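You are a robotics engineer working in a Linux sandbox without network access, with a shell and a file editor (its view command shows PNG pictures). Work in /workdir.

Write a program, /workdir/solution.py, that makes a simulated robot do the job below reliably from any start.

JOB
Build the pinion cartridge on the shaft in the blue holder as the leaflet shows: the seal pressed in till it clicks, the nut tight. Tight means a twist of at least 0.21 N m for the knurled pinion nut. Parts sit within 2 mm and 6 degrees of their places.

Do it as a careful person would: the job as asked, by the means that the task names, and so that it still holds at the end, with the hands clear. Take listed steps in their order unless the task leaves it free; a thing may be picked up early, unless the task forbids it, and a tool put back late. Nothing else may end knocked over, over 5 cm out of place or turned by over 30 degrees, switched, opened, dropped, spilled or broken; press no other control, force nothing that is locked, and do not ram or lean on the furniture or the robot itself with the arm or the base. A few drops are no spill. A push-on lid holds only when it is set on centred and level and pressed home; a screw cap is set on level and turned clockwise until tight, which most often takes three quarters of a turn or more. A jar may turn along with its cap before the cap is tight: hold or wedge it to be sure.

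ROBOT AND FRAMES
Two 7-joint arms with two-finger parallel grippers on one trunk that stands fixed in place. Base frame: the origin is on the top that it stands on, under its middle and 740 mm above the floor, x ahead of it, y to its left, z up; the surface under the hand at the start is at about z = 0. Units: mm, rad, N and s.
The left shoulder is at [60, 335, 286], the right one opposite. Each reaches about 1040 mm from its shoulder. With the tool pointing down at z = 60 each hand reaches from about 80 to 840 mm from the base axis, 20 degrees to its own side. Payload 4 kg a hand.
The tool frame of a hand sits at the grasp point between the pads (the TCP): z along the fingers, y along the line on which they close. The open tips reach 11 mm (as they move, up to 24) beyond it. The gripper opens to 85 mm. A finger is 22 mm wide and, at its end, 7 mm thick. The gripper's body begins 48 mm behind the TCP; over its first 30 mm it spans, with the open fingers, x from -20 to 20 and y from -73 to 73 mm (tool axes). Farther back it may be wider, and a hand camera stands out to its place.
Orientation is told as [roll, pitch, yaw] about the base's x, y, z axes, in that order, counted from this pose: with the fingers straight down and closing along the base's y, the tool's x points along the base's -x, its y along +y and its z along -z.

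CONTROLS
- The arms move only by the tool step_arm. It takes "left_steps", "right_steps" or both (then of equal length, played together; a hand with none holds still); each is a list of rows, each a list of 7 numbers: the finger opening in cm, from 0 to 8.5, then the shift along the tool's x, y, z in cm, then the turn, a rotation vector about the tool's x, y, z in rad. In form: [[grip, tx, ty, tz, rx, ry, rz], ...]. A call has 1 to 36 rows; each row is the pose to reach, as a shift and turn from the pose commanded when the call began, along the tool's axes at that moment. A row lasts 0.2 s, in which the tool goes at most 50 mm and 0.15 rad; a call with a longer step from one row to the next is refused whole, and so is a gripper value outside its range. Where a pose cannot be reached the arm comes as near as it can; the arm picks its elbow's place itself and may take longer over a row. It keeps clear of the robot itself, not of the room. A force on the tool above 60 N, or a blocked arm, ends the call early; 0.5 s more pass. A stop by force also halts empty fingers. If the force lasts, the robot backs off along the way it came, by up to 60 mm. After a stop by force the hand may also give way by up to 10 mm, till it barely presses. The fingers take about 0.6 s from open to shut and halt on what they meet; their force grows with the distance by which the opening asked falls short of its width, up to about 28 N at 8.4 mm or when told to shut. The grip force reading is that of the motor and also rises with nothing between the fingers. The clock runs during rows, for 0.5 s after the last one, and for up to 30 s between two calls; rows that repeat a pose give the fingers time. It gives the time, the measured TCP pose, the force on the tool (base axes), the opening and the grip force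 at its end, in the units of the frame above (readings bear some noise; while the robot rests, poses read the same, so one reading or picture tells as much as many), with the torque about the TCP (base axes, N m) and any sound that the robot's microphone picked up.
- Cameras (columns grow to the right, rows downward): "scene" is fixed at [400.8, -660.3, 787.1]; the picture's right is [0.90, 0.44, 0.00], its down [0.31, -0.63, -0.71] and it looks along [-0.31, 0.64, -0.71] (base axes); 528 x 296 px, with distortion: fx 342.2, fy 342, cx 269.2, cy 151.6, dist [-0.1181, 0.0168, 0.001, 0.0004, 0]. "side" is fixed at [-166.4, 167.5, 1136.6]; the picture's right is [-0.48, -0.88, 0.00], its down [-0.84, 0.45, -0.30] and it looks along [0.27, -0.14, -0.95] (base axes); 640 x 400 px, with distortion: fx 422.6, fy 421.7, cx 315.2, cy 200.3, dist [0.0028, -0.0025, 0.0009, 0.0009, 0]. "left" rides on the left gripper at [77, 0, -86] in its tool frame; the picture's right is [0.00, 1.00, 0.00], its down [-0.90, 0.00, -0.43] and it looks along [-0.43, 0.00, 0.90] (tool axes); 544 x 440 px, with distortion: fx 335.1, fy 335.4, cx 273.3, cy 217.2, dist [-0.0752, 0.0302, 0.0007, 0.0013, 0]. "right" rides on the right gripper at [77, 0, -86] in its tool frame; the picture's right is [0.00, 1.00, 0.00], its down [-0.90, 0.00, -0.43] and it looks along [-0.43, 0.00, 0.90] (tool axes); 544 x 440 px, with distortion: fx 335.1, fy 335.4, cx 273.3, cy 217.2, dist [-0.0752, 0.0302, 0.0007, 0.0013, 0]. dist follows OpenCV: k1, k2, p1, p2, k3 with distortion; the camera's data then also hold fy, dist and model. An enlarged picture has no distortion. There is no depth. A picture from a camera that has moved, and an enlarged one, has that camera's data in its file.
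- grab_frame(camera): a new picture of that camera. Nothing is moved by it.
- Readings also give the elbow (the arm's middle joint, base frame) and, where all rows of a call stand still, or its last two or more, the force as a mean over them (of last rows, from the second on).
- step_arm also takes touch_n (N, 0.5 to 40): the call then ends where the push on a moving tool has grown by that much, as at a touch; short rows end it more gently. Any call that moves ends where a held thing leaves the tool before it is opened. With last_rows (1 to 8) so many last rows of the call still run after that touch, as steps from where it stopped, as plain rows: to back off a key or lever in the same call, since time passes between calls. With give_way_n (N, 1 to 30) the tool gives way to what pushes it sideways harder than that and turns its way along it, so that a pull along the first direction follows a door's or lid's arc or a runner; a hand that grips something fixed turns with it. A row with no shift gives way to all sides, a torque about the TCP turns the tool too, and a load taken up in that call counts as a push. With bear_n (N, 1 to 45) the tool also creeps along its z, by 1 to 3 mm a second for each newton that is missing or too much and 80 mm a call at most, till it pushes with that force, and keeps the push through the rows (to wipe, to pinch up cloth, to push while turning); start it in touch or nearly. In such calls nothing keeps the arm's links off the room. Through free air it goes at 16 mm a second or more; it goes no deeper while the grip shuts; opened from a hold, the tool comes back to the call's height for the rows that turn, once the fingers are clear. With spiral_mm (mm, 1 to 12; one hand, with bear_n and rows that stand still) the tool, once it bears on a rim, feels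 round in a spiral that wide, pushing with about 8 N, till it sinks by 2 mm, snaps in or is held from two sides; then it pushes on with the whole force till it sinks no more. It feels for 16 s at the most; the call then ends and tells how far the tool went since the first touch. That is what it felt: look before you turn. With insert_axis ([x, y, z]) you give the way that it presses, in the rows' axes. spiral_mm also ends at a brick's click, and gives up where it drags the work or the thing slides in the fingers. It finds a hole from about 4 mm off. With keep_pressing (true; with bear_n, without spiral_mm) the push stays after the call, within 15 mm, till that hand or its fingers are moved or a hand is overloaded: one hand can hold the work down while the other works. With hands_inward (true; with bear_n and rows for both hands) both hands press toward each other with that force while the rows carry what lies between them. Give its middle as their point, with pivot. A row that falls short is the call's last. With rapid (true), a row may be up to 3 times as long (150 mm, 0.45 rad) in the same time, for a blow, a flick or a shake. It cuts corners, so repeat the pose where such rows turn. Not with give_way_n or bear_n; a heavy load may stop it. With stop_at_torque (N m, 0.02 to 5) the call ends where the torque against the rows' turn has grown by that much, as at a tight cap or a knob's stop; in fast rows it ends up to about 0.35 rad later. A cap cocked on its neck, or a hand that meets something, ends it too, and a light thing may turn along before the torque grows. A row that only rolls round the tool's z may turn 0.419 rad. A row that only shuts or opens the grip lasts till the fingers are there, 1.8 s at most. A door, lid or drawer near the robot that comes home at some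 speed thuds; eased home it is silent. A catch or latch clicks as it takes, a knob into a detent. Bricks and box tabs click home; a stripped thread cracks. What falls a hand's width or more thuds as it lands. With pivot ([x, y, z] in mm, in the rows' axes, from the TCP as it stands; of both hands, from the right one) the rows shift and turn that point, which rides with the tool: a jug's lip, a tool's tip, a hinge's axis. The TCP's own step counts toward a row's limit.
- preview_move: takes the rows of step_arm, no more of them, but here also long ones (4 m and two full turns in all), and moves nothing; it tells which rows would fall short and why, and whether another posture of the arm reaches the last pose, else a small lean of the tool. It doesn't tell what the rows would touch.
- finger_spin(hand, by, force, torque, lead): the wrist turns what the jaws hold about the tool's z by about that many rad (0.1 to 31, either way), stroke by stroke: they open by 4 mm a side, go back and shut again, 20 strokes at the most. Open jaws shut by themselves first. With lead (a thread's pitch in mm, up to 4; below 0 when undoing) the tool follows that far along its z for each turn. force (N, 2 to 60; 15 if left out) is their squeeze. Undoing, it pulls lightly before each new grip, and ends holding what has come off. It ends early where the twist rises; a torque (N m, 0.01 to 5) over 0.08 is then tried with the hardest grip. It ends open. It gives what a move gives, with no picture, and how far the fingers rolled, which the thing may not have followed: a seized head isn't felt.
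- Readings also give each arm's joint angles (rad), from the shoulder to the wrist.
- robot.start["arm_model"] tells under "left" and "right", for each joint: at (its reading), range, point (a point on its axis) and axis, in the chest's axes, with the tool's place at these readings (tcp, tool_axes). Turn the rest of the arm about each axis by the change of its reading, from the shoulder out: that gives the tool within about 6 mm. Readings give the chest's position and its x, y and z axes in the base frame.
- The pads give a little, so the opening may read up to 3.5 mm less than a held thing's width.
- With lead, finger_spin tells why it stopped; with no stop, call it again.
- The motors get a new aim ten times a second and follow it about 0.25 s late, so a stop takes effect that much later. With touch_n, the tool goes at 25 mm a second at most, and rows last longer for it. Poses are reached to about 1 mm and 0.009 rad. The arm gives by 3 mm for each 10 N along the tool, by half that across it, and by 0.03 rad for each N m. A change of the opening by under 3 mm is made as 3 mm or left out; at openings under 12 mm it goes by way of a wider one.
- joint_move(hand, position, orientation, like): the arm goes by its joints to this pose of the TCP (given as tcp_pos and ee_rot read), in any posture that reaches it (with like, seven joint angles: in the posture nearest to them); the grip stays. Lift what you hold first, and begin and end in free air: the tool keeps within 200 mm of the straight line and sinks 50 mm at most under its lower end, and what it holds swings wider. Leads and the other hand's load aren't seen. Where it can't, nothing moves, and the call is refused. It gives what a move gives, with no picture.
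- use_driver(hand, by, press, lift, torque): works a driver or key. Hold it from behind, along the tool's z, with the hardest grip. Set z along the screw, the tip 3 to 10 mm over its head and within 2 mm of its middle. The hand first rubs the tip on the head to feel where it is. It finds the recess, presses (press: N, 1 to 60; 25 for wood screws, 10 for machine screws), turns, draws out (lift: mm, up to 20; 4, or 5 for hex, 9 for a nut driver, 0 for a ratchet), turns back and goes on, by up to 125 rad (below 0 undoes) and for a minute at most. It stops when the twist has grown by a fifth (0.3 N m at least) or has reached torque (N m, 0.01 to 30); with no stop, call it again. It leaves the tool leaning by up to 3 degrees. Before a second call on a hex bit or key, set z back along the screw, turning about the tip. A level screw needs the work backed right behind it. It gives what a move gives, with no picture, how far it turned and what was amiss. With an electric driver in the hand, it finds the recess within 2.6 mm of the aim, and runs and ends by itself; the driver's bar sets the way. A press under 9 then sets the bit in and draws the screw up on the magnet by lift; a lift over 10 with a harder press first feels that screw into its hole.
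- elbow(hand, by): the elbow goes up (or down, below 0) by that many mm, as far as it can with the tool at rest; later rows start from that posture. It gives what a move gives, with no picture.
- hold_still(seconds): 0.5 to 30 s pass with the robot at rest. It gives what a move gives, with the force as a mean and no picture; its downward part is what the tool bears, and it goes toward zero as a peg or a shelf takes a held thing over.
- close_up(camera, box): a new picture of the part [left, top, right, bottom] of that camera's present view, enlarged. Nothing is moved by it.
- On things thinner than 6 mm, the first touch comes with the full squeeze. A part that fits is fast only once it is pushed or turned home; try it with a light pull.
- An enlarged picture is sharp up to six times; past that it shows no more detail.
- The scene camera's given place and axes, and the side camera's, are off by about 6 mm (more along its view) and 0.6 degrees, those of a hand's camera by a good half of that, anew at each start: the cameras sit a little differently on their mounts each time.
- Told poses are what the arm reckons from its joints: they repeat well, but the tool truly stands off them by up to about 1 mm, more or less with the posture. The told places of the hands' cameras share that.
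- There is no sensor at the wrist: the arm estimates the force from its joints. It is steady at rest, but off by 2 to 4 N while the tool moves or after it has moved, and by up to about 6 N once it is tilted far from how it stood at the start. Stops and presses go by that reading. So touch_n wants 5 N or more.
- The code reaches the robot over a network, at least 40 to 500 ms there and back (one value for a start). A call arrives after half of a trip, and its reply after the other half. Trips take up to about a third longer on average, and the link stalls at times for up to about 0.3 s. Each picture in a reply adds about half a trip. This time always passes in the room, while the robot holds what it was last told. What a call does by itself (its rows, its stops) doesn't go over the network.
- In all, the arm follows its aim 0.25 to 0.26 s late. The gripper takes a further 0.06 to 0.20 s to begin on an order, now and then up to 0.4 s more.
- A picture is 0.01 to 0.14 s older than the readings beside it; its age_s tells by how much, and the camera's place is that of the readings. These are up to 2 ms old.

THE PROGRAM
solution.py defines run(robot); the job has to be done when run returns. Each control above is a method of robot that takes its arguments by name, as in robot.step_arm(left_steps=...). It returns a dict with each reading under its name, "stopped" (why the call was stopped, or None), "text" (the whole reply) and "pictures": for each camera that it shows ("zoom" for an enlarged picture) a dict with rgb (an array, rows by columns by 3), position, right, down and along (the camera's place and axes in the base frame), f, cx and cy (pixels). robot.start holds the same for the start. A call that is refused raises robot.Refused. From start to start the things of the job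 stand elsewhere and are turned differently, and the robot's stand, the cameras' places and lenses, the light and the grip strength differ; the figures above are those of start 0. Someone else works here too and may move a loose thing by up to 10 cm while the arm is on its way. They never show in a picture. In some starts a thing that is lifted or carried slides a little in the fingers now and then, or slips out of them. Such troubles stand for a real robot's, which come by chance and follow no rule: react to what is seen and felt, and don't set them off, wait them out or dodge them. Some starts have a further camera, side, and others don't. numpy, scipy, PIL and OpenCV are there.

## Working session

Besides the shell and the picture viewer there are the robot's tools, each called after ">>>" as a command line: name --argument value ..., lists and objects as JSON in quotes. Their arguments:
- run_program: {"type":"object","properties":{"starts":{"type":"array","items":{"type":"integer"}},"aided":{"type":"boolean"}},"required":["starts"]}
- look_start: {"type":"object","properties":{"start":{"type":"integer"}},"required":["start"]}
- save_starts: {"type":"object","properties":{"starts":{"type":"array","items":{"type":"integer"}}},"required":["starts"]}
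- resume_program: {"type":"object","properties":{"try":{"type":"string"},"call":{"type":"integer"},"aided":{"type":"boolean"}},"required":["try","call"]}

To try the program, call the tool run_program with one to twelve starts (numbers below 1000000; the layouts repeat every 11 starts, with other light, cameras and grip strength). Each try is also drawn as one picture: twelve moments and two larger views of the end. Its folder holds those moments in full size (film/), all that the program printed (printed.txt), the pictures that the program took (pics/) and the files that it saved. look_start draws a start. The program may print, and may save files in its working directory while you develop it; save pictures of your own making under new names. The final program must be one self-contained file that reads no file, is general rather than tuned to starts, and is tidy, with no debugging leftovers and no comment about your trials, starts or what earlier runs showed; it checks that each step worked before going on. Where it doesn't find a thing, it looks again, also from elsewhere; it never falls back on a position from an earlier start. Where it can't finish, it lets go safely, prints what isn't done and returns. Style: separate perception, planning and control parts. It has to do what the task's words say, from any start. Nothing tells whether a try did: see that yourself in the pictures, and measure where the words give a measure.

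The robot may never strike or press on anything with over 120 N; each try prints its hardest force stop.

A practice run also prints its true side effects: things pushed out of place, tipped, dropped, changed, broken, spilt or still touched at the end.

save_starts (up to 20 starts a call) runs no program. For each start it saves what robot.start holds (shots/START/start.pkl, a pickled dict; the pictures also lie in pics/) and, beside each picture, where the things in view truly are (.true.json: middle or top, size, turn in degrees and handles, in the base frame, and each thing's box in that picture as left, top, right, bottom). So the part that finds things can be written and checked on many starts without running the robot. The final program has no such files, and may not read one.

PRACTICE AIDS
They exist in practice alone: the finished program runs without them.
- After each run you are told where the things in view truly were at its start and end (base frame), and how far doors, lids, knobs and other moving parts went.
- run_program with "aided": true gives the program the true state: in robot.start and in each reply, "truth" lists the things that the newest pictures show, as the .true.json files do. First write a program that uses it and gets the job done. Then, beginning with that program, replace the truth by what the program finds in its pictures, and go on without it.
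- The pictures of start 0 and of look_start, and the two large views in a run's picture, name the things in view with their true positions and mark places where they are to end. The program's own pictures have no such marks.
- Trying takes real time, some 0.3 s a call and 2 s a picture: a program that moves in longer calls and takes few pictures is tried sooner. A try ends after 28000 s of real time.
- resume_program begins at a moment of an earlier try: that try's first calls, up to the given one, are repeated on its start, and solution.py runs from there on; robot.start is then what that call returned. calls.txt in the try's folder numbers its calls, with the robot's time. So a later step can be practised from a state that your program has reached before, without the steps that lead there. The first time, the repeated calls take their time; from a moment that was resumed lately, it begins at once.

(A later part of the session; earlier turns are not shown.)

```bash
cd /workdir && cat src/bench.py src/control.py src/scout.py
```

```text
from plan import *
from parts import *

ALL_YAWS = np.radians(np.arange(-180, 180, 15))
FINE_YAWS = np.radians(np.arange(-180, 180, 10))


class Bench:
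    """What is known of the work: where the shaft stands, what is on it, and where the loose parts lie."""

    def __init__(self, planner):
        self.planner = planner
        self.tip = None
        self.phase = 0.0
        self.holder_yaw = 0.0
        self.board_yaw = 0.0
        self.places = {}
        self.fitted = []

    @property
    def axis(self):
        return self.tip * [1, 1, 0]

    def note_holder(self, middle, yaw):
        self.tip, self.holder_yaw = np.append(middle, SHAFT_TOP), yaw
        self.planner.allow(middle + [[-330, -420], [330, 420]])
        self.update()

    def note(self, part, eye, foot):
        """Note a part seen from afar: its direction is surer than its height, which is the bench's or its rib's."""
        level = part.shelf if foot[2] > part.shelf / 2 else 0.0
        self.places[part] = eye + (foot - eye) * (eye[2] - level) / (eye[2] - foot[2])
        self.update()

    def may_hold_part(self, point):
        return self.tip is None or 40 < np.hypot(*(point - self.tip)[:2]) < 560

    def likelihood(self, spots, near=None):
        """How likely each spot is to hold what is looked for: in front of the robot, then around the holder."""
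        if self.tip is None:
            return np.exp(-(((spots[:, :2] - (160, 0)) / (110, 450)) ** 2).sum(1))
        around = 1 / (1 + (np.abs((spots - self.tip)[:, :2] / (200, 350)) ** 6).sum(1)) ** 2
        return around if near is None else 0.05 * around + 1 / (1 + (np.hypot(*(spots - near)[:, :2].T) / 120) ** 8)

    def board_yaws(self):
        return self.board_yaw + np.radians([90 + side + turn for side in (0, 180) for turn in (-20, -10, 0, 10, 20)])

    def posts(self, without=None):
        return np.array([(*foot[:2], part.radius, 0, foot[2] + part.height)
                         for part, foot in self.places.items() if part is not without]).reshape(-1, 5)

    def shaft_posts(self):
        return np.array([(*self.tip[:2], radius, 0, top) for radius, top in ((7, 132), (10, 116), (12.5, 90))])

    def update(self):
        """Tell the planner what stands on the bench."""
        self.planner.things = self.posts()
        if self.tip is None:
            return
        holder = np.array([(0, 0, 50, 0, 9), (0, 0, 38, 0, 42)] + [
            (sx * x, sy * y, r, 0, 14) for sx in (-1, 1) for sy in (-1, 1)
            for x, y, r in ((41, 41, 11), (36, 22, 15), (22, 36, 15))], float)
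        holder[:, :2] = holder[:, :2] @ rot(self.holder_yaw * UP)[:2, :2].T + self.tip[:2]
        stack = [(*self.tip[:2], part.width / 2, 0, part.seat + part.height) for part in self.fitted]
        stack += [(*self.tip[:2], CAGE.radius, 0, 53)] * (CAGE in self.fitted)
        self.planner.tower = np.vstack([holder, self.shaft_posts()] + stack)
from plan import *


class Trouble(Exception):
    """A step did not work out; the caller may try it another way."""


class Arm:
    """Moves one hand in the base frame and keeps its latest readings."""

    def __init__(self, robot, planner, hand):
        self.robot, self.planner, self.hand = robot, planner, hand
        self.reading = robot.start
        self.aim, self.aim_axes = self.tcp, self.axes
        self.opening = min(self.width, 85.0)
        self.load = None

    @property
    def tcp(self):
        return np.array(self.reading[self.hand + '_tcp_pos'], float)

    @property
    def axes(self):
        return from_rpy(self.reading[self.hand + '_ee_rot'])

    @property
    def width(self):
        return self.reading[self.hand + '_gripper_width']

    @property
    def force(self):
        return np.array(self.reading[self.hand + '_ft_force'], float)

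    @property
    def moment(self):
        return np.array(self.reading[self.hand + '_moment'], float)

    def call(self, control, **arguments):
        try:
            self.reading = getattr(self.robot, control)(**arguments)
        except self.robot.Refused as refusal:
            raise Trouble(f'{control} was refused: {refusal}') from None
        for hand in HANDS:
            self.planner.posture[hand] = np.array(self.reading[hand + '_joint angles'])
        return self.reading['stopped']

    def rows(self, poses):
        back = self.aim_axes.T
        return [[float(v) for v in (self.opening / 10, *(back @ (tcp - self.aim) / 10), *rotvec(back @ axes))]
                for tcp, axes in poses]

    def follow(self, poses, **options):
        """Run through the poses, one a row; returns why it stopped early, or None."""
        stopped = self.call('step_arm', **{self.hand + '_steps': self.rows(poses)}, **options)
        if stopped or 'bear_n' in options or np.linalg.norm(self.tcp - poses[-1][0]) > 3:
            line = poses[-1][0] - self.aim
            line = unit(line) if np.linalg.norm(line) > 0.5 else UP
            reached = self.aim + line * (line @ (self.tcp - self.aim))
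            self.aim = reached if np.linalg.norm(reached - self.tcp) < 1.5 else self.tcp
            if np.linalg.norm(rotvec(self.aim_axes.T @ self.axes)) > 0.015:
                self.aim_axes = self.axes
        else:
            self.aim, self.aim_axes = poses[-1]
        return stopped

    def line(self, tcp, axes=None, speed=150.0, spin=0.6):
        """Poses along the straight line to a pose, at speed mm/s and spin rad/s."""
        turn = np.zeros(3) if axes is None else rotvec(axes @ self.aim_axes.T)
        count = max(np.linalg.norm(tcp - self.aim) / speed, np.linalg.norm(turn) / spin) / 0.2
        count = int(np.clip(np.ceil(count), 1, 36))
        return [(self.aim + (tcp - self.aim) * k / count, rot(turn * k / count) @ self.aim_axes)
                for k in range(1, count + 1)]

    def move(self, tcp, axes=None, speed=150.0, spin=0.6):
        """A straight move through free air."""
        stopped = self.follow(self.line(tcp, axes, speed, spin))
        if stopped or np.linalg.norm(self.tcp - tcp) > 6:
            raise Trouble(f'the {self.hand} hand did not get to its aim: {stopped}')

    def rise(self, height, speed=120.0):
        """Go straight up to this height, or as far as the arm can."""
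        if height > self.aim[2] + 1:
            self.follow(self.line(np.append(self.aim[:2], height), speed=speed))

    def feel(self, tcp, speed=12.0, push=6.0):
        """Go slowly toward a point; returns whether something was touched on the way."""
        return self.follow(self.line(tcp, speed=speed), touch_n=push) is not None

    def grip(self, opening):
        self.opening = float(np.clip(opening, 0, 85))
        self.follow([(self.aim, self.aim_axes)] * 2)

    def swing(self, posture):
        """Go by the joints to this posture."""
        _, _, tcp, axes = self.planner.arms[self.hand].forward(posture)
        stopped = self.call('joint_move', hand=self.hand, position=tcp[0].tolist(),
                            orientation=to_rpy(axes[0]).tolist(), like=posture.tolist())
        self.aim, self.aim_axes = (self.tcp, self.axes) if stopped else (tcp[0], axes[0])
        if stopped or np.linalg.norm(self.tcp - tcp[0]) > 6:
            raise Trouble(f'the {self.hand} arm was stopped on its way: {stopped}')

    def travel(self, posture):
        """Find a clear way to the posture and take it."""
        planner, trouble = self.planner, Trouble(f'no clear way for the {self.hand} arm')
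        if np.abs(posture - planner.posture[self.hand]).max() < 0.004:
            return
        legs = planner.route(self.hand, posture, hand_balls(self.width, self.load),
                             np.vstack([planner.things, planner.tower]))
        if legs is None:
            raise trouble
        for leg in legs:
            self.swing(leg)
from scipy.optimize import least_squares
from control import *
from vision import *
from bench import *


def fit_mount(shots):
    """The camera's shift and turn on its mount, from (tcp, axes, seen) shots of the shaft's tip."""
    def misses(x):
        rows = []
        for tcp, axes, seen in shots:
            eye, camera = camera_pose(tcp, axes, x[:6])
            rows.append(((x[6:] - eye) @ camera - seen) / [0.2, 0.2, 0.5])
        return np.concatenate(rows + [x[:3] / 4, x[3:6] / 0.006, [(x[8] - SHAFT_TOP) / 0.2]])
    eye, camera = camera_pose(*shots[0][:2], np.zeros(6))
    found = least_squares(misses, [0] * 6 + list(eye + camera @ shots[0][2]), x_scale='jac')
    return found.x[:6], found.x[6:], np.abs(found.fun[:-7]).max()


class Scout:
    """Takes the hand cameras to where they are needed."""

    def __init__(self, robot, planner, arms, bench):
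        self.robot, self.planner, self.arms, self.bench = robot, planner, arms, bench
        self.mounts = {}

    def go(self, arm, postures):
        """Take the arm to the first of these postures, after moving the other one out of the way of all."""
        idle = self.arms[HANDS[arm.hand == 'left']]
        way = np.linspace(self.planner.posture[arm.hand], postures[0], 5)
        for rest in self.planner.rests(idle.hand, np.vstack([way[1:], postures]))[:4]:
            try:
                idle.travel(rest)
                break
            except Trouble as e:
                log('rest', e)
        arm.travel(postures[0])

    def look(self, arm, point=None, radius=None, tag=''):
        """A picture from the resting hand; enlarged about a point if one is given."""
        arm.call('hold_still', seconds=0.5)
        return self.picture(arm, point, radius, tag)

    def picture(self, arm, point=None, radius=None, tag=''):
        self.robot.tag = tag
        pose = camera_pose(arm.tcp, arm.axes, self.mounts.get(arm.hand, np.zeros(6)))
        if point is None:
            return View(self.robot.grab_frame(camera=arm.hand)['pictures'][arm.hand], pose)
        whole = View(self.robot.start['pictures'][arm.hand], pose)
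        size = np.array(whole.rgb.shape[1::-1])
        half = size / 2 * np.clip(2 * radius * whole.scale(point) / size[1], 1 / 6, 0.99)
        middle = np.clip(whole.project(point), half, size - half)
        box = [int(round(v)) for v in (*(middle - half), *(middle + half))]
        return View(self.robot.close_up(camera=arm.hand, box=box)['pictures']['zoom'], pose)

    def outlooks(self, hand):
        """Random postures from which the hand's camera looks down on the bench, with the camera's poses."""
        planner, kin, count = self.planner, self.planner.arms[hand], 1500
        draw = planner.random.uniform
        tcp = draw((*planner.room[0], 235), (*planner.room[1], 310), (count, 3))
        axes = rot(draw(-np.pi, np.pi, (count, 1)) * UP) @ TOOL_DOWN @ rot(draw(0.15, 0.7, (count, 1)) * [0, 1, 0])
        reach = np.linalg.norm(tcp - kin.hand * axes[:, :, 2] - kin.shoulder, axis=1)
        q = kin.seeds(tcp, axes, *np.zeros((3, count)))[(reach > 250) & (reach < 710)]
        q = q[kin.slack(q) > 0.15]
        q = q[planner.gap(hand, q, hand_balls(85), np.vstack([planner.things, planner.tower]), table=True) > 30]
        _, _, tcp, axes = kin.forward(q)
        return q, tcp + axes @ CAMERA_PLACE, axes @ CAMERA_AXES

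    def chances(self, eyes, cameras, spots, hand=None):
        """The chance that a thing at each spot is made out from each camera pose; with hand, past the robot too."""
        rays = spots - eyes[:, None]
        x, y, z = np.moveaxis(rays @ cameras, -1, 0)
        framed = (np.abs(x) < 0.72 * z) & (y > -0.56 * z) & ((y < 0.08 * z) | (y < 0.42 * z) & (np.abs(x) < 0.22 * z))
        chance = framed * np.interp(-unit(rays)[..., 2], np.cos(np.radians([48, 38, 24])), [0, 0.5, 0.92])
        if hand:
            idle = HANDS[hand == 'left']
            bodies = np.vstack([self.planner.body(idle, self.planner.posture[idle]), MAST_BALLS])
            for eye, row in zip(eyes, chance):
                line = eye + np.linspace(0.1, 0.97, 12)[:, None] * (spots[row > 0] - eye)[:, None]
                posts = np.vstack([self.planner.fixed_posts, self.planner.tower])
                row[row > 0] *= np.minimum(post_gap(line, posts).min((1, 2)), ball_gap(line, bodies).min((1, 2))) > 15
        return chance

    def next_outlook(self, spots, weights):
        """Move one of the cameras to where it stands to find the most for the way; returns its arm."""
        planner, options = self.planner, []
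        for hand in HANDS:
            q, eyes, cameras = self.outlooks(hand)
            way = 1.5 + planner.travel(q, planner.posture[hand])
            best = np.argsort(-(self.chances(eyes, cameras, spots) @ weights) / way)[:40]
            gains = self.chances(eyes[best], cameras[best], spots, hand) @ weights / way[best]
            options += [(gain, hand, posture) for gain, posture in zip(gains, q[best])]
        for _, hand, posture in sorted(options, key=lambda option: -option[0])[:10]:
            try:
                self.arms[hand].grip(85)
                self.go(self.arms[hand], posture[None])
                return self.arms[hand]
            except Trouble as e:
                log('outlook', e)
        raise Trouble('no place to look from')

    def scan(self, arm, view, parts):
        """Take a close look at whatever in the view may be one of these parts, and note where they lie."""
        bench, tried = self.bench, []
        for near in candidates(view, parts):
            known = tried + list(bench.places.values())
            if any(np.hypot(*(near - foot)[:2]) < 22 for foot in known) or not bench.may_hold_part(near):
                continue
            tried.append(near)
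            found = recognise(self.picture(arm, near + 15 * UP, 48, 'candidate'), near)
            if found and found[0] not in bench.fitted:
                part, seen = found
                bench.note(part, view.eye, seen.foot)
            if all(part in bench.places for part in parts):
                return

    def search(self, parts, near=None, views=14):
        """Look over the bench till the holder and these parts are found; near is where one was last seen."""
        bench = self.bench
        spots = np.mgrid[-150:520:30, -900:901:30, 10:11].reshape(3, -1).T.astype(float)
        spots = spots[post_gap(spots, self.planner.fixed_posts).min(1) > 15]
        unseen = np.ones(len(spots))
        for count in range(views):
            weights = unseen * bench.likelihood(spots, near)
            wanted = weights > 0.02 * weights.max()
            arm = self.next_outlook(spots[wanted], weights[wanted])
            view = self.look(arm, tag='survey')
            holder = find_holder(view) if bench.tip is None else None
            log('survey', arm.hand, view.eye, holder)
            if holder:
                bench.note_holder(*holder)
            self.scan(arm, view, [part for part in parts if part not in bench.places])
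            unseen *= 1 - self.chances(view.eye[None], view.axes[None], spots, arm.hand)[0]
            if bench.tip is not None and all(part in bench.places for part in parts):
                return

    def calibration_stances(self, hand, tip, roll):
        rolls = np.array([0, roll, 0, -roll, 0, 0, 0])[:, None] * UP
        sights = np.array([(10, 0, 62)] * 4 + [(10, 35, 62), (10, -35, 62), (-10, 0, 125)], float)

        def waypoints(axes, leans):
            turns = axes @ rot(rolls)
            return tip - (turns @ sights[..., None])[..., 0], turns
        posts = np.vstack([self.planner.things, self.planner.tower])
        return self.planner.stances(hand, ALL_YAWS, np.radians([0, 10, 20, 30, 40]), waypoints, hand_balls(85), posts)

    def calibrate(self, arm):
        """Learn how the hand's camera sits, from several views of the shaft's tip; returns the tip's place."""
        planner, tip = self.planner, self.bench.tip
        stances = self.calibration_stances(arm.hand, tip, 0.55) or self.calibration_stances(arm.hand, tip, 0.3)
        stance = min(stances, key=lambda s: s.cost + 0.3 * planner.travel(s.postures[0], planner.posture[arm.hand]))
        arm.grip(85)
        self.go(arm, stance.postures)
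        shots = []
        for k, (tcp, axes) in enumerate(zip(stance.points, stance.turns)):
            arm.move(tcp, axes)
            if k == 2:
                continue
            view = self.look(arm, tip, 18 if k else 30, 'calib')
            seen = locate(view, TIP_RINGS, tip, 8 if k else 16, (-5, 0, 5), rise=10)
            if seen.match > 0.7:
                tip = seen.foot
                shots.append((arm.tcp, arm.axes, (seen.foot - view.eye) @ view.axes))
        mount, tip, miss = fit_mount(shots)
        log('mount', arm.hand, len(shots), mount[:3], 1000 * mount[3:], tip, miss)
        self.mounts[arm.hand] = mount
        self.bench.tip = np.append(tip[:2], SHAFT_TOP)
        self.bench.phase = spline_phase(view, seen.foot)[0]
```

```bash
cd /workdir && cat src/vision.py
```

```text
import cv2
from copy import copy
from scipy.ndimage import gaussian_filter1d
from parts import *
from plan import *

CAMERA_AXES = rot([0, -CAMERA_PITCH, 0]) @ np.array([[0., -1., 0.], [1., 0., 0.], [0., 0., 1.]])


def camera_pose(tcp, axes, mount):
    """Place and axes (right, down, along) of a hand's camera; mount holds its small shift and turn in the tool."""
    return tcp + axes @ (CAMERA_PLACE + mount[:3]), axes @ rot(mount[3:]) @ CAMERA_AXES


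def circle(count):
    angles = (np.arange(count) + 0.5) * 2 * np.pi / count
    return np.stack([np.cos(angles), np.sin(angles), np.zeros(count)], 1)


def tilted(tilt):
    return rot([tilt[0], tilt[1], 0])


@dataclass
class Sighting:
    """A turned part as fitted to a picture: the middle of its foot, its tilt and how well its edges match."""
    foot: np.ndarray
    tilt: np.ndarray
    match: float
    ring_match: np.ndarray


class View:
    """A picture together with the pose of its camera in the base frame."""

    def __init__(self, picture, pose=None):
        self.lens = {key: picture.get(key) for key in ('f', 'fy', 'cx', 'cy', 'dist')}
        self.eye, self.axes = pose or (np.array(picture['position'], float),
                                       np.column_stack([picture[key] for key in ('right', 'down', 'along')]))
        self.rgb = np.asarray(picture['rgb'], np.float32)
        # The square root evens out the contrast of dark and bright parts.
        self.tone = np.sqrt((self.rgb + 6) / (np.percentile(self.rgb, 75) + 6)).astype(np.float32)

    def unsquashed(self, middle, squash):
        """The view in which a thing squashed about its middle has its own shape again."""
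        view = copy(self)
        view.eye, view.axes = middle + np.linalg.solve(squash, self.eye - middle), squash.T @ self.axes
        return view

    def project(self, points):
        x, y, z = np.moveaxis((points - self.eye) @ self.axes, -1, 0)
        z = np.maximum(z, 0.4 * np.hypot(x, y) + 1e-6)
        x, y, lens = x / z, y / z, self.lens
        if lens['dist'] is not None:
            k1, k2, p1, p2, k3 = lens['dist']
            rr = x * x + y * y
            radial = 1 + rr * (k1 + rr * (k2 + rr * k3))
            x, y = (x * radial + 2 * p1 * x * y + p2 * (rr + 2 * x * x),
                    y * radial + p1 * (rr + 2 * y * y) + 2 * p2 * x * y)
        return np.stack([lens['f'] * x + lens['cx'], (lens['fy'] or lens['f']) * y + lens['cy']], -1)

    def inside(self, pixels, border=2):
        return ((pixels >= border) & (pixels < np.array(self.rgb.shape[1::-1]) - 1 - border)).all(-1)

    def scale(self, point):
        """Pixels to the mm at this point."""
        return self.lens['f'] / max((point - self.eye) @ self.axes[:, 2], 1.0)

    @staticmethod
    def sample(image, pixels):
        pixels = pixels.astype(np.float32)
        flat = pixels.reshape(-1, pixels.shape[-2], 2)
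        values = cv2.remap(image, flat, None, cv2.INTER_LINEAR, borderMode=cv2.BORDER_REPLICATE)
        return values.reshape(pixels.shape[:-1] + image.shape[2:])

    def plan(self, middle, half, pitch, image):
        """The picture laid onto a level square about middle; rows run along y, columns along x."""
        steps = np.arange(-round(half / pitch), round(half / pitch) + 1) * pitch
        pixels = self.project(middle + np.stack([*np.meshgrid(steps, steps), np.zeros((len(steps),) * 2)], -1))
        blur = 0.45 * max(self.scale(middle) * pitch, 1.2)
        return self.sample(cv2.GaussianBlur(image, (0, 0), blur), pixels), self.inside(pixels), steps


class RingSearch:
    """Scores every place on a level square by how well a part's circular edges fit the picture there."""

    def __init__(self, view, middle, half, pitch):
        self.view, self.middle, self.pitch, self.cache = view, middle, pitch, {}
        plan, seen, self.steps = view.plan(middle, half, pitch, view.tone)
        gx, gy = (cv2.Sobel(plan, cv2.CV_32F, dx, 1 - dx) / 8 for dx in (1, 0))
        xx, yy, xy = (gx * gx).mean(2), (gy * gy).mean(2), (gx * gy).mean(2)
        weight = cv2.erode(seen.astype(np.float32), None) / (xx + yy + 0.02 ** 2)
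        self.fields = (xx - yy) * weight, 2 * xy * weight

    def ring(self, radius):
        key = round(radius / self.pitch, 1)
        if key not in self.cache:
            y, x = np.mgrid[(slice(-int(key) - 2, int(key) + 3),) * 2]
            band = np.maximum(1 - np.abs(np.hypot(x, y) - key), 0)
            angle = 2 * np.arctan2(y, x)
            self.cache[key] = sum(
                cv2.filter2D(field, -1, (wave * band / band.sum()).astype(np.float32), borderType=cv2.BORDER_CONSTANT)
                for field, wave in zip(self.fields, (np.cos(angle), np.sin(angle))))
        return self.cache[key]

    def score(self, rings, height):
        """The score map for a part whose foot stands at this height."""
        eye, total = self.view.eye, 0
        nadir = (eye[:2] - self.middle[:2] - self.steps[0]) / self.pitch
        for radius, z in rings:
            grow = (eye[2] - self.middle[2]) / max(eye[2] - height - z, 20)
            warp = np.column_stack([grow * np.eye(2), nadir * (1 - grow)])
            total = total + cv2.warpAffine(self.ring(radius * grow), warp, self.fields[0].shape,
                                           flags=cv2.INTER_LINEAR | cv2.WARP_INVERSE_MAP)
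        return total / len(rings)

    def peaks(self, rings, height, count=1, within=np.inf):
        """The best places for the part's foot, each with its score."""
        score = self.score(rings, height)
        near = np.hypot(*np.meshgrid(self.steps, self.steps)) <= within
        rows, columns = np.nonzero((score >= cv2.dilate(score * near, np.ones((7, 7)))) & near)
        return [(score[rows[i], columns[i]], np.array([self.middle[0] + self.steps[columns[i]],
                                                       self.middle[1] + self.steps[rows[i]], height]))
                for i in np.argsort(-score[rows, columns])[:count]]


def fit_rings(view, rings, foot, tilt=(0, 0), rise=2.0, sway=0.001):
    """Refine a part's pose on its circular edges; rise (mm) and sway (rad) tell how far height and tilt are in doubt."""
    rings = np.asarray(rings, float)
    shape = rings[:, :1, None] * circle(72) + rings[:, 1:, None] * UP
    pivot = rings[:, 1].mean() * UP
    scale = view.scale(foot + pivot)
    image = cv2.GaussianBlur(view.tone, (0, 0), 0.7 if scale < 3 else 1.0)
    first = np.array([*(foot + tilted(tilt) @ pivot), *tilt], float)
    state, prior = first.copy(), np.diag(1 / np.array([50, 50, rise, sway, sway]) ** 2)
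    snug = max(0.2 * scale, 0.6)

    def pixels_at(s):
        return view.project((shape - pivot) @ tilted(s[3:]).T + s[:3])
    for window in snug * np.array([3.5, 2.5, 2, 1.5, 1.2, 1.2]):
        pixels = pixels_at(state)
        along = unit(np.roll(pixels, -1, 1) - np.roll(pixels, 1, 1) + 1e-9)
        normal = along[..., ::-1] * [1, -1]
        offsets = np.arange(-np.ceil(4 * window) - 2, np.ceil(4 * window) + 3) / 2
        lines = pixels[..., None, :] + offsets[:, None] * normal[..., None, :]
        sides = [view.sample(image, lines + side * along[..., None, :]) for side in (-1, 0, 1)]
        profile = sum(sides) / 3
        across = np.sqrt(((profile[..., 2:, :] - profile[..., :-2, :]) ** 2).mean(-1))
        skew = np.sqrt(((sides[2] - sides[0])[..., 1:-1, :] ** 2).mean(-1)) / 2
        before, here, after = across[..., :-2], across[..., 1:-1], across[..., 2:]
        crest = (here >= before) & (here > after) & (skew[..., 1:-1] < 0.5 * here)
        shift = offsets[2:-2] + 0.25 * (before - after) / np.minimum(before - 2 * here + after, -1e-9)
        merit = crest * here ** 2 / (here ** 2 + 0.012 ** 2) * view.inside(pixels)[..., None]
        best = (merit * np.sqrt(here) / (1 + (shift / window) ** 4)).argmax(-1)[..., None]
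        miss, merit = (np.take_along_axis(a, best, -1)[..., 0] for a in (shift, merit))
        miss = np.where(merit > 0, miss, 0)
        steps = np.diag([0.1, 0.1, 0.1, 0.002, 0.002])
        jac = np.stack([((pixels_at(state + s) - pixels) * normal).sum(-1).ravel() / s.sum() for s in steps], 1)
        weight = (merit / (1 + (miss / window) ** 2) ** 2).ravel() / (3 * snug ** 2)
        state += np.linalg.solve(jac.T * weight @ jac + prior, jac.T @ (weight * miss.ravel()) + prior @ (first - state))
    match = (merit * (np.abs(miss) < 1.5 * snug)).mean(1)
    return Sighting(state[:3] - tilted(state[3:]) @ pivot, state[3:], match.mean(), match)


def locate(view, rings, near, within, heights=(0,), **doubt):
    """The best fit of a part whose foot is within this distance of near, at one of these heights above it."""
    rings = np.asarray(rings, float)
    middle = near + rings[:, 1].max() * UP
    pitch = max(1 / view.scale(middle), 0.35, within / 150)
    search = RingSearch(view, middle, within + 1.2 * rings[:, 0].max() + 0.5 * np.ptp(rings[:, 1]) + 3, pitch)
    peaks = [peak for height in heights for peak in search.peaks(rings, near[2] + height, 2, within + np.ptp(heights))]
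    peaks.sort(key=lambda peak: -peak[0])
    fits = [fit_rings(view, rings, foot, **doubt) for _, foot in peaks[:3]]
    return max(fits, key=lambda fit: fit.match, default=Sighting(near, np.zeros(2), 0.0, np.zeros(len(rings))))


def sixfold_peak(score):
    """The angle, within a sixth of a turn, at which a score taken round a circle peaks, and its mean there."""
    folded = score.reshape(6, -1).mean(0)
    return (folded.argmax() + 0.5) * 2 * np.pi / len(score), folded.max()


def spline_phase(view, tip):
    """Where the shaft's splines point, from the bright ridges of their lead-ins."""
    radius, height = SPLINE_RIDGE
    points = np.append(tip[:2], height) + (radius + np.array([-0.5, 0, 0.5]))[:, None, None] * circle(720)
    tone = gaussian_filter1d(view.sample(view.tone, view.project(points)).mean((0, 2)), 2, mode='wrap')
    ridge = np.maximum(tone - np.maximum(np.roll(tone, 11), np.roll(tone, -11)), 0)
    return sixfold_peak(gaussian_filter1d(ridge / (ridge + 0.15), 3, mode='wrap'))


def hole_phase(view, part, sighting):
    """Where a part's bolt holes lie, from their outlines."""
    radius, height, size = part.holes
    turn, image = tilted(sighting.tilt), cv2.GaussianBlur(view.tone, (0, 0), 1.0)
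    middles = radius * circle(720)[:, None] + height * UP
    inner, outer = (view.sample(image, view.project((middles + r * circle(24)) @ turn.T + sighting.foot))
                    for r in (size - 0.35, size + 0.35))
    step = ((outer - inner) ** 2).mean(-1)
    return sixfold_peak((step / (step + 0.05 ** 2)).mean(1))


def tint_of(rgb):
    red, green, blue = np.moveaxis(rgb / (rgb.mean(-1, keepdims=True) + 12), -1, 0)
    return np.select([(blue - red > 0.45) & (blue - green > 0.2), green - np.maximum(red, blue) > 0.14,
                      red - green > 0.36, np.minimum(red, green) - blue > 0.36],
                     ['blue', 'green', 'red', 'brass'], 'grey')


def has_tints(view, part, sighting):
    """Whether the part's colours show where they should."""
    turn = tilted(sighting.tilt)
    return all((tint_of(view.sample(view.rgb, view.project((radius * circle(36) + z * UP) @ turn.T + sighting.foot)))
                == tint).mean() > 0.35 for radius, z, tint in part.tints)


def find_holder(view):
    """The middle and the turn of the blue square plate, if all of it shows."""
    plan, seen, steps = view.plan(view.eye * [1, 1, 0] + 8 * UP, 500, 1.5, view.rgb)
    blue = cv2.morphologyEx(((tint_of(plan) == 'blue') & seen).astype(np.uint8), cv2.MORPH_OPEN, np.ones((3, 3)))
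    blue = cv2.morphologyEx(blue, cv2.MORPH_CLOSE, np.ones((5, 5)))
    for outline in cv2.findContours(blue, cv2.RETR_EXTERNAL, cv2.CHAIN_APPROX_NONE)[0]:
        middle, sides, angle = cv2.minAreaRect(outline)
        filled = cv2.contourArea(cv2.convexHull(outline)) / (np.prod(sides) + 1)
        if np.abs(1.5 * np.array(sides) - HOLDER_SIDE).max() < 11 and filled > 0.8:
            return view.eye[:2] + steps[0] + 1.5 * np.array(middle), np.radians(angle)
    return None


def candidates(view, parts):
    """Places in a wide picture where one of these parts may lie, the likeliest first."""
    ahead = view.eye - view.axes[:, 2] * (view.eye[2] - 12) / view.axes[2, 2]
    search = RingSearch(view, ahead, 0.9 * view.eye[2], 1.0)
    peaks = [peak for part in parts for peak in search.peaks(part.rings, part.shelf, 3) if peak[0] > 0.42]
    return [foot for _, foot in sorted(peaks, key=lambda peak: -peak[0])]


def recognise(view, near):
    """Which part lies about here in an enlarged picture, and its sighting; None if none does."""
    fits = []
    for part in LEAFLET_ORDER:
        start = near * [1, 1, 0] + part.shelf * UP
        fit = locate(view, part.rings, start, 12, (0, -part.shelf) if part.shelf else (0,), rise=6)
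        if fit.ring_match.min() > 0.35 and -10 < fit.foot[2] < 26 and has_tints(view, part, fit):
            fits.append((fit.match - 0.012 * abs(fit.foot[2] - part.shelf), part, fit))
    fits.sort(key=lambda fit: -fit[0])
    log('recognise', near, [(p.name, round(float(s), 2), round(f.foot[2], 1)) for s, p, f in fits[:2]])
    return fits[0][1:] if fits and fits[0][0] > 0.6 else None
```

```bash
cd /workdir && cat src/job.py src/dbg.py src/exp4.py src/exp5.py src/exp6.py src/exp7.py
```

```text
from scout import *

CARRY_LEANS = np.radians([26, 30, 34, 38])
BEST_LEAN = np.radians(30)
PRESS_LEANS = np.radians([30])
SIXTH = np.pi / 3


def hold_offset(axes, leans, part):
    """From the part's foot to the TCP, so that the lower corners of the pads grip it a little past its middle."""
    slope = np.maximum(np.abs(np.tan(leans)), 1e-6)
    past = np.clip(4 / slope, 5, PAD_HALF_WIDTH * np.cos(leans))
    side = np.where(leans >= 0, 1., -1.)[..., None]
    corner = (part.hold - past * slope)[..., None] * UP - side * past[..., None] * unit(axes[..., 0] * [1, 1, 0])
    return corner + side * PAD_HALF_WIDTH * axes[..., 0] - tip_reach(part.width) * axes[..., 2]


class Job:
    def __init__(self, robot):
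        self.planner = Planner(robot.start)
        self.arms = {hand: Arm(robot, self.planner, hand) for hand in HANDS}
        self.bench = Bench(self.planner)
        self.scout = Scout(robot, self.planner, self.arms, self.bench)

    def upright_stances(self, hand, part, foot, rises, yaws, leans, posts):
        def waypoints(axes, leans):
            return foot + hold_offset(axes, leans, part) + np.array(rises)[:, None] * UP, axes
        return self.planner.stances(hand, yaws, leans, waypoints, hand_balls(part.width + 14), posts,
                                    lambda points, turns, yaws, leans: 6 * np.abs(leans - BEST_LEAN))

    def pick_stances(self, hand, part, leans):
        foot = self.bench.places[part]
        yaws = self.bench.board_yaws() if foot[2] > 8 else FINE_YAWS
        posts = np.vstack([self.bench.posts(without=part), self.planner.tower])
        return self.upright_stances(hand, part, foot, (part.height - part.hold + 45, 15, 0), yaws, leans, posts)

    def place_stances(self, hand, part, yaws, leans):
        lowest = max(part.seat, part.ledge + 4 - part.hold)
        posts = np.vstack([self.bench.posts(without=part), self.bench.shaft_posts()])
        return self.upright_stances(hand, part, self.bench.axis, (165, 130, lowest), yaws, leans, posts)

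    def choose(self, part):
        planner, options = self.planner, []
        for hand in HANDS:
            picks, places = self.pick_stances(hand, part, CARRY_LEANS), self.place_stances(hand, part, ALL_YAWS, CARRY_LEANS)
            for pick in picks[:150]:
                matching = [place for place in places if place.lean == pick.lean][:30]
                if matching:
                    costs = [p.cost + 0.4 * planner.travel(pick.postures[0], p.postures[0]) for p in matching]
                    cost = (pick.cost + min(costs) + 0.3 * planner.travel(pick.postures[0], planner.posture[hand])
                            + (hand not in self.scout.mounts))
                    options.append((cost, pick, matching[np.argmin(costs)]))
        if not options:
            raise Trouble(f'no way to take the {part.name}')
        return min(options, key=lambda option: option[0])[1:]

    def pick(self, part, stance):
        arm, bench = self.arms[stance.hand], self.bench
        arm.grip(part.width + 14)
        self.scout.go(arm, stance.postures)
        offset = stance.points[-1] - bench.places[part]
        view = self.scout.look(arm, bench.places[part] + part.height * UP, part.radius + 15, 'hover ' + part.name)
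        seen = locate(view, part.rings, bench.places[part], 12)
        log('hover', seen.foot, seen.match, seen.ring_match)
        if seen.match < 0.6:
            raise Moved(part)
        foot = bench.places[part] = np.append(seen.foot[:2], bench.places[part][2])
        phase = hole_phase(view, part, seen)[0] if part.holes else 0.0
        arm.move(foot + offset + (part.height - part.hold + 12) * UP)
        touched = arm.feel(foot + offset, speed=22)
        view = self.scout.look(arm, foot + part.height * UP, part.radius + 8, 'around ' + part.name)
        seen = locate(view, part.rings, foot, 6)
        log('around', seen.foot, seen.match, touched)
        if seen.match < 0.5:
            arm.move(stance.points[0])
            raise Moved(part)
        arm.grip(part.width - part.squeeze)
        arm.move(foot + offset + 15 * UP, speed=60)
        arm.move(stance.points[0])
        arm.load = (part.radius, max(part.hold, 0))
        del bench.places[part]
        bench.update()
        return phase

    def sight(self, arm, part, lean, tag):
        """The held part and the shaft's tip, seen through its bore."""
        foot = arm.tcp - hold_offset(arm.axes, np.array(lean), part)
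        view = self.scout.look(arm, foot + part.height * UP, min(part.radius, 30) + 5, tag)
        squash = arm.axes @ np.diag([1, (arm.width + 1) / part.width if part is SEAL else 1, 1]) @ arm.axes.T
        held = locate(view.unsquashed(foot, squash), part.rings, foot, 5, rise=1.5, sway=0.02)
        held.foot = foot + squash @ (held.foot - foot)
        tip = locate(view, TIP_RINGS, self.bench.tip, 3, rise=0.3)
        log('sight', 'held', held.foot - foot, np.degrees(held.tilt), held.match, 'tip', tip.foot, tip.match)
        return view, held, tip

    def place(self, part, picked, phase):
        arm, bench, planner = self.arms[picked.hand], self.bench, self.planner
        yaws = picked.yaw + bench.phase - phase + SIXTH * np.arange(6) if part.holes else ALL_YAWS
        stances = self.place_stances(arm.hand, part, yaws, [picked.lean])
        stance = min(stances, key=lambda s: s.cost + 0.4 * planner.travel(s.postures[0], planner.posture[arm.hand]))
        self.scout.go(arm, stance.postures)
        arm.move(stance.points[0] - 24 * UP)
        for _ in range(4):
            view, held, tip = self.sight(arm, part, stance.lean, 'align ' + part.name)
            if tip.match > 0.5:
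                bench.tip = np.append(tip.foot[:2], SHAFT_TOP)
            miss = (bench.tip - held.foot) * [1, 1, 0]
            turn = wrap(bench.phase - hole_phase(view, part, held)[0], SIXTH) if part is FLANGE else 0.0
            log('miss', miss, np.degrees(turn))
            if np.linalg.norm(miss) < 0.4 and abs(turn) < 0.03:
                break
            spin = rot(turn * UP)
            aim = held.foot + miss + spin @ (arm.aim - held.foot)
            aim[2] += 138 - held.foot[2]
            arm.follow([(aim + 6 * UP, spin @ arm.aim_axes)] * 2 + [(aim + 3 * UP, spin @ arm.aim_axes), (aim, spin @ arm.aim_axes)])
        above = arm.tcp[2] - held.foot[2]
        lowest = max(part.seat - 2, part.ledge + 5.5 - part.hold)
        touched = arm.feel(np.append(arm.aim[:2], lowest + above), speed=12)
        log('down', arm.tcp[2] - above, 'wanted', lowest, touched)
        self.sight(arm, part, stance.lean, 'down ' + part.name)
        arm.grip(part.width + 14)
        arm.load = None
        arm.move(np.append(arm.aim[:2], max(arm.aim[2] + 20, 150)))
        self.inspect(arm, part)
        arm.move(stance.points[0])

    def inspect(self, arm, part):
        bench = self.bench
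        view = self.scout.look(arm, bench.axis + (part.seat + part.height) * UP, min(part.radius, 30) + 10, 'after ' + part.name)
        tip = locate(view, TIP_RINGS, bench.tip, 4, rise=0.3)
        if tip.match > 0.7:
            bench.tip = np.append(tip.foot[:2], SHAFT_TOP)
        phase, clear = spline_phase(view, bench.tip)
        if clear > 0.3 and part not in (FLANGE, WASHER, NUT):
            bench.phase = phase
        seen = locate(view, part.rings, bench.axis + part.seat * UP, 3, (0, 5, 10, 20), rise=10, sway=0.02)
        log('inspect', part.name, seen.foot - bench.axis - part.seat * UP, np.degrees(seen.tilt), seen.match, 'tip', tip.foot, tip.match, np.degrees(phase), clear)
        return seen

    def press(self, part, radius, top, force):
        planner, bench = self.planner, self.bench
        opening = 2 * radius

        def waypoints(axes, leans):
            tips = bench.axis + np.array([165, top + 4, part.seat + 8])[:, None] * UP
            edge = np.sign(leans)[..., None] * PAD_HALF_WIDTH * axes[..., 0]
            return tips + edge - tip_reach(opening) * axes[..., 2], axes
        stances = [s for hand in self.scout.mounts for s in planner.stances(
            hand, ALL_YAWS, PRESS_LEANS, waypoints, hand_balls(opening), np.vstack([bench.posts(), bench.shaft_posts()]))]
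        stance = min(stances, key=lambda s: s.cost + 0.4 * planner.travel(s.postures[0], planner.posture[s.hand]))
        arm = self.arms[stance.hand]
        arm.grip(opening)
        self.scout.go(arm, stance.postures)
        arm.move(stance.points[1])
        arm.feel(stance.points[2] - 4 * UP)
        for f in force:
            arm.follow([(arm.aim, arm.aim_axes)] * 8, bear_n=f)
            log('pressed', f, arm.tcp[2] - stance.points[2][2] + part.seat + 8, {k: v for k, v in arm.reading.items() if not k.startswith(('left', 'right', 'truth', 'chest'))  and k != 'text'})
        arm.move(stance.points[0])
        self.inspect(arm, part)

    def fit(self, part):
        while True:
            pick, place = self.choose(part)
            if pick.hand not in self.scout.mounts:
                self.scout.calibrate(self.arms[pick.hand])
            try:
                phase = self.pick(part, pick)
                break
            except Moved:
                log('MOVED')
                self.scout.find(part, self.arms[pick.hand])
        self.place(part, pick, phase)
        self.bench.fitted.append(part)
        self.bench.update()


class Moved(Trouble):
    pass
import pickle
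import time
import re
from control import *
LOG = open('log.txt', 'a', buffering=1)


def log(*a):
    print(*[np.round(x, 2).tolist() if isinstance(x, np.ndarray) else (round(float(x), 3) if isinstance(x, (float, np.floating)) else x) for x in a], file=LOG)


class Spy:
    """Logs every call."""
    def __init__(self, robot):
        self.r, self.start, self.Refused, self.truth, self.n, self.last = robot, robot.start, robot.Refused, {}, 0, robot.start
        self.note(robot.start)
        self.tag = ''

    def note(self, r):
        for t in r.get('truth') or []:
            self.truth[t['name']] = t

    def __getattr__(self, name):
        def f(**k):
            self.n += 1
            try:
                r = getattr(self.r, name)(**k)
            except self.Refused as e:
                log(self.n, name, 'REFUSED', e)
                raise
            self.note(r)
            if 'left_tcp_pos' in r:
                self.last = r
                h = k.get('hand') or ('left' if 'left_steps' in k else 'right')
                o = {a: b for a, b in k.items() if not a.endswith('_steps') and a not in ('hand', 'position', 'orientation', 'like')}
                snd = [l for l in r['text'].split('\n') if not re.match(r'(left|right|time_s|chest|truth)', l)]
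                log('  ', self.n, name, h, o or '', 't', r['time_s'], r[h + '_tcp_pos'], r[h + '_ee_rot'], 'F', r[h + '_ft_force'], 'M', r[h + '_moment'], 'w', r[h + '_gripper_width'], r[h + '_grip_force'], ' | '.join(snd)[:400])
            else:
                for cam, p in r.get('pictures', {}).items():
                    p = dict(p, tag=self.tag, camera=k['camera'], truth=r.get('truth'), reading={a: b for a, b in self.last.items() if a.startswith(('left', 'right', 'time'))})
                    p['rgb'] = None
                    pickle.dump(p, open(f'v{self.n:03d}.pkl', 'wb'))
                    log('  ', self.n, name, k, self.tag)
            return r
        return f
from dbg import *
from job import *
NAMES = dict(zip(LEAFLET_ORDER, ['brass depth shim', 'large bearing cone', 'large bearing cup', 'black spacer sleeve', 'red bearing cage', 'small bearing cup', 'small bearing cone', 'black oil slinger', 'green oil seal', 'splined drive flange', 'pinion washer', 'knurled pinion nut']))


def save(job, robot, name):
    b = job.bench
    pickle.dump(dict(n=robot.n, start=robot.start, tip=b.tip, phase=b.phase, hy=b.holder_yaw, by=b.board_yaw, places={p.name: f for p, f in b.places.items()}, fitted=[p.name for p in b.fitted], mounts=job.scout.mounts, room=job.planner.room, strip=job.planner.strip), open(f'ck_{name}.pk', 'wb'))
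    log('CHECKPOINT', name, robot.n)


def begin(robot, resume=None):
    if resume:
        ck = pickle.load(open(resume, 'rb'))
        robot.start = {**ck['start'], **{k: v for k, v in robot.start.items() if k != 'pictures'}}
    robot = Spy(robot)
    job = Job(robot)
    b, T, pl = job.bench, robot.truth, job.planner
    if resume:
        robot.n = ck['n']
        by = {p.name: p for p in LEAFLET_ORDER}
        b.tip, b.phase, b.holder_yaw, b.board_yaw = ck['tip'], ck['phase'], ck['hy'], ck['by']
        b.places = {by[n]: f for n, f in ck['places'].items()}
        b.fitted = [by[n] for n in ck['fitted']]
        job.scout.mounts, pl.room, pl.strip = ck['mounts'], ck['room'], ck['strip']
    else:
        b.tip = np.array(T['pinion shaft']['centre'][:2] + [132.])
        b.places = {p: np.array(T[n]['centre'][:2] + [p.shelf], float) for p, n in NAMES.items()}
        b.board_yaw = np.radians(T[NAMES[SHIM]]['yaw'])
        xs = [w[0] for w in b.places.values()]
        pl.strip = np.array([min(xs) - 70, max(xs) + 70])
        pl.allow(b.tip[:2] + [[-330, -420], [330, 420]])
    b.update()
    pl.floor = 0

    def find(part, arm):
        robot.grab_frame(camera=arm.hand)
        robot.grab_frame(camera='scene')
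        b.places[part] = np.array(T[NAMES[part]]['centre'][:2] + [T[NAMES[part]]['foot_top_z'][0]], float)
        b.update()
    job.scout.find = find
    return robot, job


def truth(robot, part):
    t = robot.truth.get(NAMES[part])
    log('TRUTH', t and [t[k] for k in ('centre', 'yaw', 'tilt', 'foot_top_z')])
def run(robot):
    robot, job = begin(robot)
    for i, part in enumerate(LEAFLET_ORDER[:9]):
        log('=====', part.name)
        save(job, robot, i)
        job.fit(part)
        truth(robot, part)
    save(job, robot, 9)
def run(robot):
    robot, job = begin(robot, '/workdir/runs/022_start0/ck_12.pk')
    robot.n = 425
    part, bench = NUT, job.bench
    arm = job.arms['left']

    def state(tag):
        robot.grab_frame(camera='left')
        log(tag, [robot.truth[n][k] for n in (NAMES[NUT], 'pinion shaft') for k in ('centre', 'yaw', 'tilt')], robot.truth[NAMES[NUT]]['foot_top_z'])
    arm.rise(190)
    axes = tool_axes(0.2, np.radians(LEAN))
    at = bench.axis + 139 * UP - 17 * axes[:, 2]
    arm.move(at + 40 * UP, axes)
    arm.move(at)
    for k in range(4):
        arm.call('finger_spin', hand='left', by=31, force=20, torque=0.3, lead=1.5)
        state('SPIN')
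LEAN = 7
def run(robot):
    robot = Spy(robot)
    job = Job(robot)
    t0 = time.process_time()
    job.scout.search(LEAFLET_ORDER)
    b, T = job.bench, robot.truth
    log('RESULT', robot.last['time_s'], time.process_time() - t0, 'holder', b.tip, T.get('pinion shaft', {}).get('centre'), 'missing', [p.name for p in LEAFLET_ORDER if p not in b.places], 'errs', [int(np.hypot(*(f[:2] - T[NAMES[p]]['centre'][:2]))) if NAMES[p] in T else -1 for p, f in b.places.items()])
```

```bash
cd /workdir && cat fake.py lg.py mr.py vt.py ld.py t16.py t17.py; ls runs; ls shots; ls runs/026_start116 | head -50; nproc; free -g
```

```text
"""Kinematic stand-in, only to catch errors before a real try."""
import sys, os, runpy, numpy as np
sys.path.insert(0,'/workdir/src'); sys.path.insert(0,'/workdir')
from kin import *; from ld import load
class Refused(Exception): pass
class Fake:
    Refused=Refused
    def __init__(s,n):
        d,T=load(n); T={**load((n+11)%22)[1],**T}; s.start=dict(d,truth=list(T.values())); s.r=dict(s.start,text='',stopped=None); s.r.pop('pictures')
        s.K={h:Kinematics(d['arm_model'][h],d['chest position']) for h in HANDS}
    def put(s,h,p,R,q):
        q,e=s.K[h].solve(q,p,R,8)
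        if e[0]>1 or s.K[h].slack(q)[0]<0: print('FAKE: unreachable',h,p.round(),e,q.round(2))
        s.r={**s.r,h+'_tcp_pos':p.round(1).tolist(),h+'_ee_rot':to_rpy(R).round(3).tolist(),h+'_joint angles':q[0].round(3).tolist(),'stopped':None}
    def step_arm(s,**k):
        for h in HANDS:
            if h+'_steps' in k:
                p0,R0=np.array(s.r[h+'_tcp_pos']),from_rpy(s.r[h+'_ee_rot']); last=np.zeros(7)
                assert len(k[h+'_steps'])<=36
                for row in k[h+'_steps']:
                    row=np.array(row); assert np.linalg.norm((row-last)[1:4])<=5 and np.linalg.norm((row-last)[4:])<=.42; last=row
                    s.put(h,p0+R0@row[1:4]*10,R0@rot(row[4:]),s.r[h+'_joint angles']); s.r[h+'_gripper_width']=row[0]*10
        return s.r
    def joint_move(s,hand,position,orientation,like): s.put(hand,np.array(position),from_rpy(orientation),like); return s.r
    def grab_frame(s,camera): return {'pictures':{camera:s.start['pictures'][camera]}}
    def close_up(s,camera,box): return {'pictures':{'zoom':s.start['pictures'][camera]}}
    def hold_still(s,**k): return s.r
    def finger_spin(s,**k): return s.r
if __name__=='__main__':
    r=Fake(int(sys.argv[1])); os.makedirs('/tmp/fake',exist_ok=True); os.chdir('/tmp/fake'); os.system('rm -f *.pkl log.txt')
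    import types; m=types.ModuleType('solution'); sys.modules['solution']=m; exec(compile(open('/workdir/solution.py').read(),'solution.py','exec'),m.__dict__)
    if len(sys.argv)>2: m.locate=lambda view,rings,near,*a,**k: m.Sighting(np.array(near,float),np.zeros(2),1.0,np.ones(len(rings)))
    m.run(r); print('ok')
import sys,re,glob
r,_,s=sys.argv[1].partition('_'); f=glob.glob('runs/%03d_start%s/log.txt'%(int(r),s or '*'))[0]; a=sys.argv[2] if len(sys.argv)>2 else ''; b=sys.argv[3] if len(sys.argv)>3 and sys.argv[3] else 'ZZZZ'; calls=len(sys.argv)>4
on=False
for l in open(f):
    if not on and re.search(a,l): on=True
    elif on and re.search(b,l): break
    if on and (calls or not l.startswith('  ')) and not re.search('hold_still|close_up|grab_frame',l):
        l=re.sub(r'(\.\d\d\d)\d+',r'\1',l.rstrip()); l=re.sub(r'; the commanded pose.*?(\||$)','',l).replace('step_arm ','').replace(', ',',').replace('the force on the tool changed by as much as was asked','touch')
        print(l[:330])
import re,sys,glob,pickle,os
from mont import *
def rundir(run):
    a,_,b=str(run).partition('_')
    return glob.glob('runs/%03d_start%s'%(int(a),b or '*'))[0]
def load_run(run):
    run=rundir(run)
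    out={}
    num=lambda f:int(re.search(r'\d+',os.path.basename(f)).group())
    pics=sorted([g for g in glob.glob(run+'/pics/*.png') if num(g)>0],key=num); vs=sorted(glob.glob(run+'/v*.pkl'),key=num)
    for f,g in zip(vs[::-1],pics[::-1]):
        p=pickle.load(open(f,'rb')); p['rgb']=cv2.imread(g)[:,:,::-1].copy(); out[num(f)]=p
    out=dict(sorted(out.items()))
    return out
if __name__=='__main__':
    o=load_run(sys.argv[1]); pat=sys.argv[2] if len(sys.argv)>2 else ''
    import re
    o={n:p for n,p in o.items() if re.search(pat,'%d %s'%(n,p['tag']))}
    cols=int(sys.argv[3]) if len(sys.argv)>3 else 4; w=int(sys.argv[4]) if len(sys.argv)>4 else 408
    mont([p['rgb'] for p in o.values()],cols,size=(w,int(w*440/544)),labels=['%d %s'%(n,p['tag']) for n,p in o.items()])
import sys; sys.path.insert(0,'/workdir/src')
from mr import *; from vision import *
def view_of(p,mount=np.zeros(6)):
    h=p['camera']
    if h not in HANDS: return View(p)
    return View(p,camera_pose(np.array(p['reading'][h+'_tcp_pos']),from_rpy(p['reading'][h+'_ee_rot']),mount))
def draw(im,v,rings,s,col=(255,0,255)):
    for r,z in rings:
        uv=v.project((r*circle(36)+z*UP)@tilted(s.tilt).T+s.foot)
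        for u in uv: cv2.circle(im,(int(round(u[0]*8)),int(round(u[1]*8))),4,col,-1,cv2.LINE_AA,3)
import pickle, json, glob, numpy as np, cv2
def load(s):
    d=pickle.load(open(f'shots/{s}/start.pkl','rb'))
    T={}
    for f in glob.glob(f'shots/{s}/pics/*.true.json'):
        for t in json.load(open(f))['things']: T[t['name']]=t
    return d,T
import sys; sys.path.insert(0,'src')
from ld import *; from bench import *
SH={0:(180,-30),1:(180,-430),2:(120,-20),4:(180,-330),5:(120,30),7:(170,-20),10:(170,-20),3:(180,-20),6:(120,0),8:(150,0),9:(130,0)}
for L,xy in sorted(SH.items()):
    d,T=load(L); pl=Planner(d); b=Bench(pl); b.tip=np.array([*xy,132.]); b.update(); pl.strip=np.array([0,380.]); pl.allow(b.tip[:2] + [[-330, -420], [330, 420]])
    out=''
    for h in HANDS:
        st=pl.stances(h,ALL_YAWS,[0],lambda a,l:(b.axis+np.array([185,150,125])[:,None]*UP+0*a[...,0],a),hand_balls(44),NO_POSTS)
        out+=' %s %d %s'%(h,len({s.yaw for s in st}),st and (round(st[0].cost,2),st[0].postures[1].round(2).tolist()))
    print(L,xy,out)
from vt import *; from ld import load; import time
NAMES = dict(zip(LEAFLET_ORDER, ['brass depth shim', 'large bearing cone', 'large bearing cup', 'black spacer sleeve', 'red bearing cage', 'small bearing cup', 'small bearing cone', 'black oil slinger', 'green oil seal', 'splined drive flange', 'pinion washer', 'knurled pinion nut']))
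res={p:[] for p in LEAFLET_ORDER}; fal={p:[] for p in LEAFLET_ORDER}
for s in range(22):
    d,T=load(s); T={**load((s+11)%22)[1],**T}
    for h in HANDS:
        v=View(d['pictures'][h]); mid=v.eye-v.axes[:,2]*v.eye[2]/v.axes[2,2]; mid=(mid+v.eye*[1,1,0])/2
        t0=time.time(); rs=RingSearch(v,mid+12*UP,340,1.0)
        allp=np.array([T[n]['centre'] for n in NAMES.values() if n in T],float)
        for p,n in NAMES.items():
            pk=rs.peaks(p.rings,p.shelf,6)
            if n in T:
                c=np.array(T[n]['centre'],float); uv=v.project(c); ang=np.degrees(np.arccos(unit(v.eye-c)[2]))
                if v.inside(uv,25) and uv[1]<250:
                    k=[i for i,(sc,f) in enumerate(pk) if np.hypot(*(f-c)[:2])<10]
                    res[p].append('%d°:%s'%(ang,'%.2f#%d'%(pk[k[0]][0],k[0]) if k else '-'))
            f=[sc for sc,f in pk if np.hypot(*(allp-f)[:,:2].T).min()>25]; fal[p].append(f[0] if f else 0)
print(time.time()-t0)
for p in res: print(p.name,'false max %.2f med %.2f'%(max(fal[p]),np.median(fal[p])),' '.join(res[p]))
002_start0
003_start0
004_start0
005_start0
007_start0
008_start0
009_start0
010_start0
011_start0
012_start0
013_start0
014_start0
015_start0
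016_start0
017_start0
018_start0
019_start0
020_start0
021_start0
022_start0
023_start0
024_start0
025_start0
026_start111
026_start113
026_start116
026_start118
0
1
10
11
12
13
14
15
16
17
18
19
2
20
21
3
4
5
6
7
8
9
calls.txt
film
film.png
log.txt
pics
printed.txt
solution.py
v004.pkl
v005.pkl
v006.pkl
v007.pkl
v008.pkl
v009.pkl
v010.pkl
v011.pkl
v017.pkl
v018.pkl
v019.pkl
v020.pkl
v021.pkl
v022.pkl
v023.pkl
2
               total        used        free      shared  buff/cache   available
Mem:               3           0           3           0           0           3
Swap:              0           0           0
```

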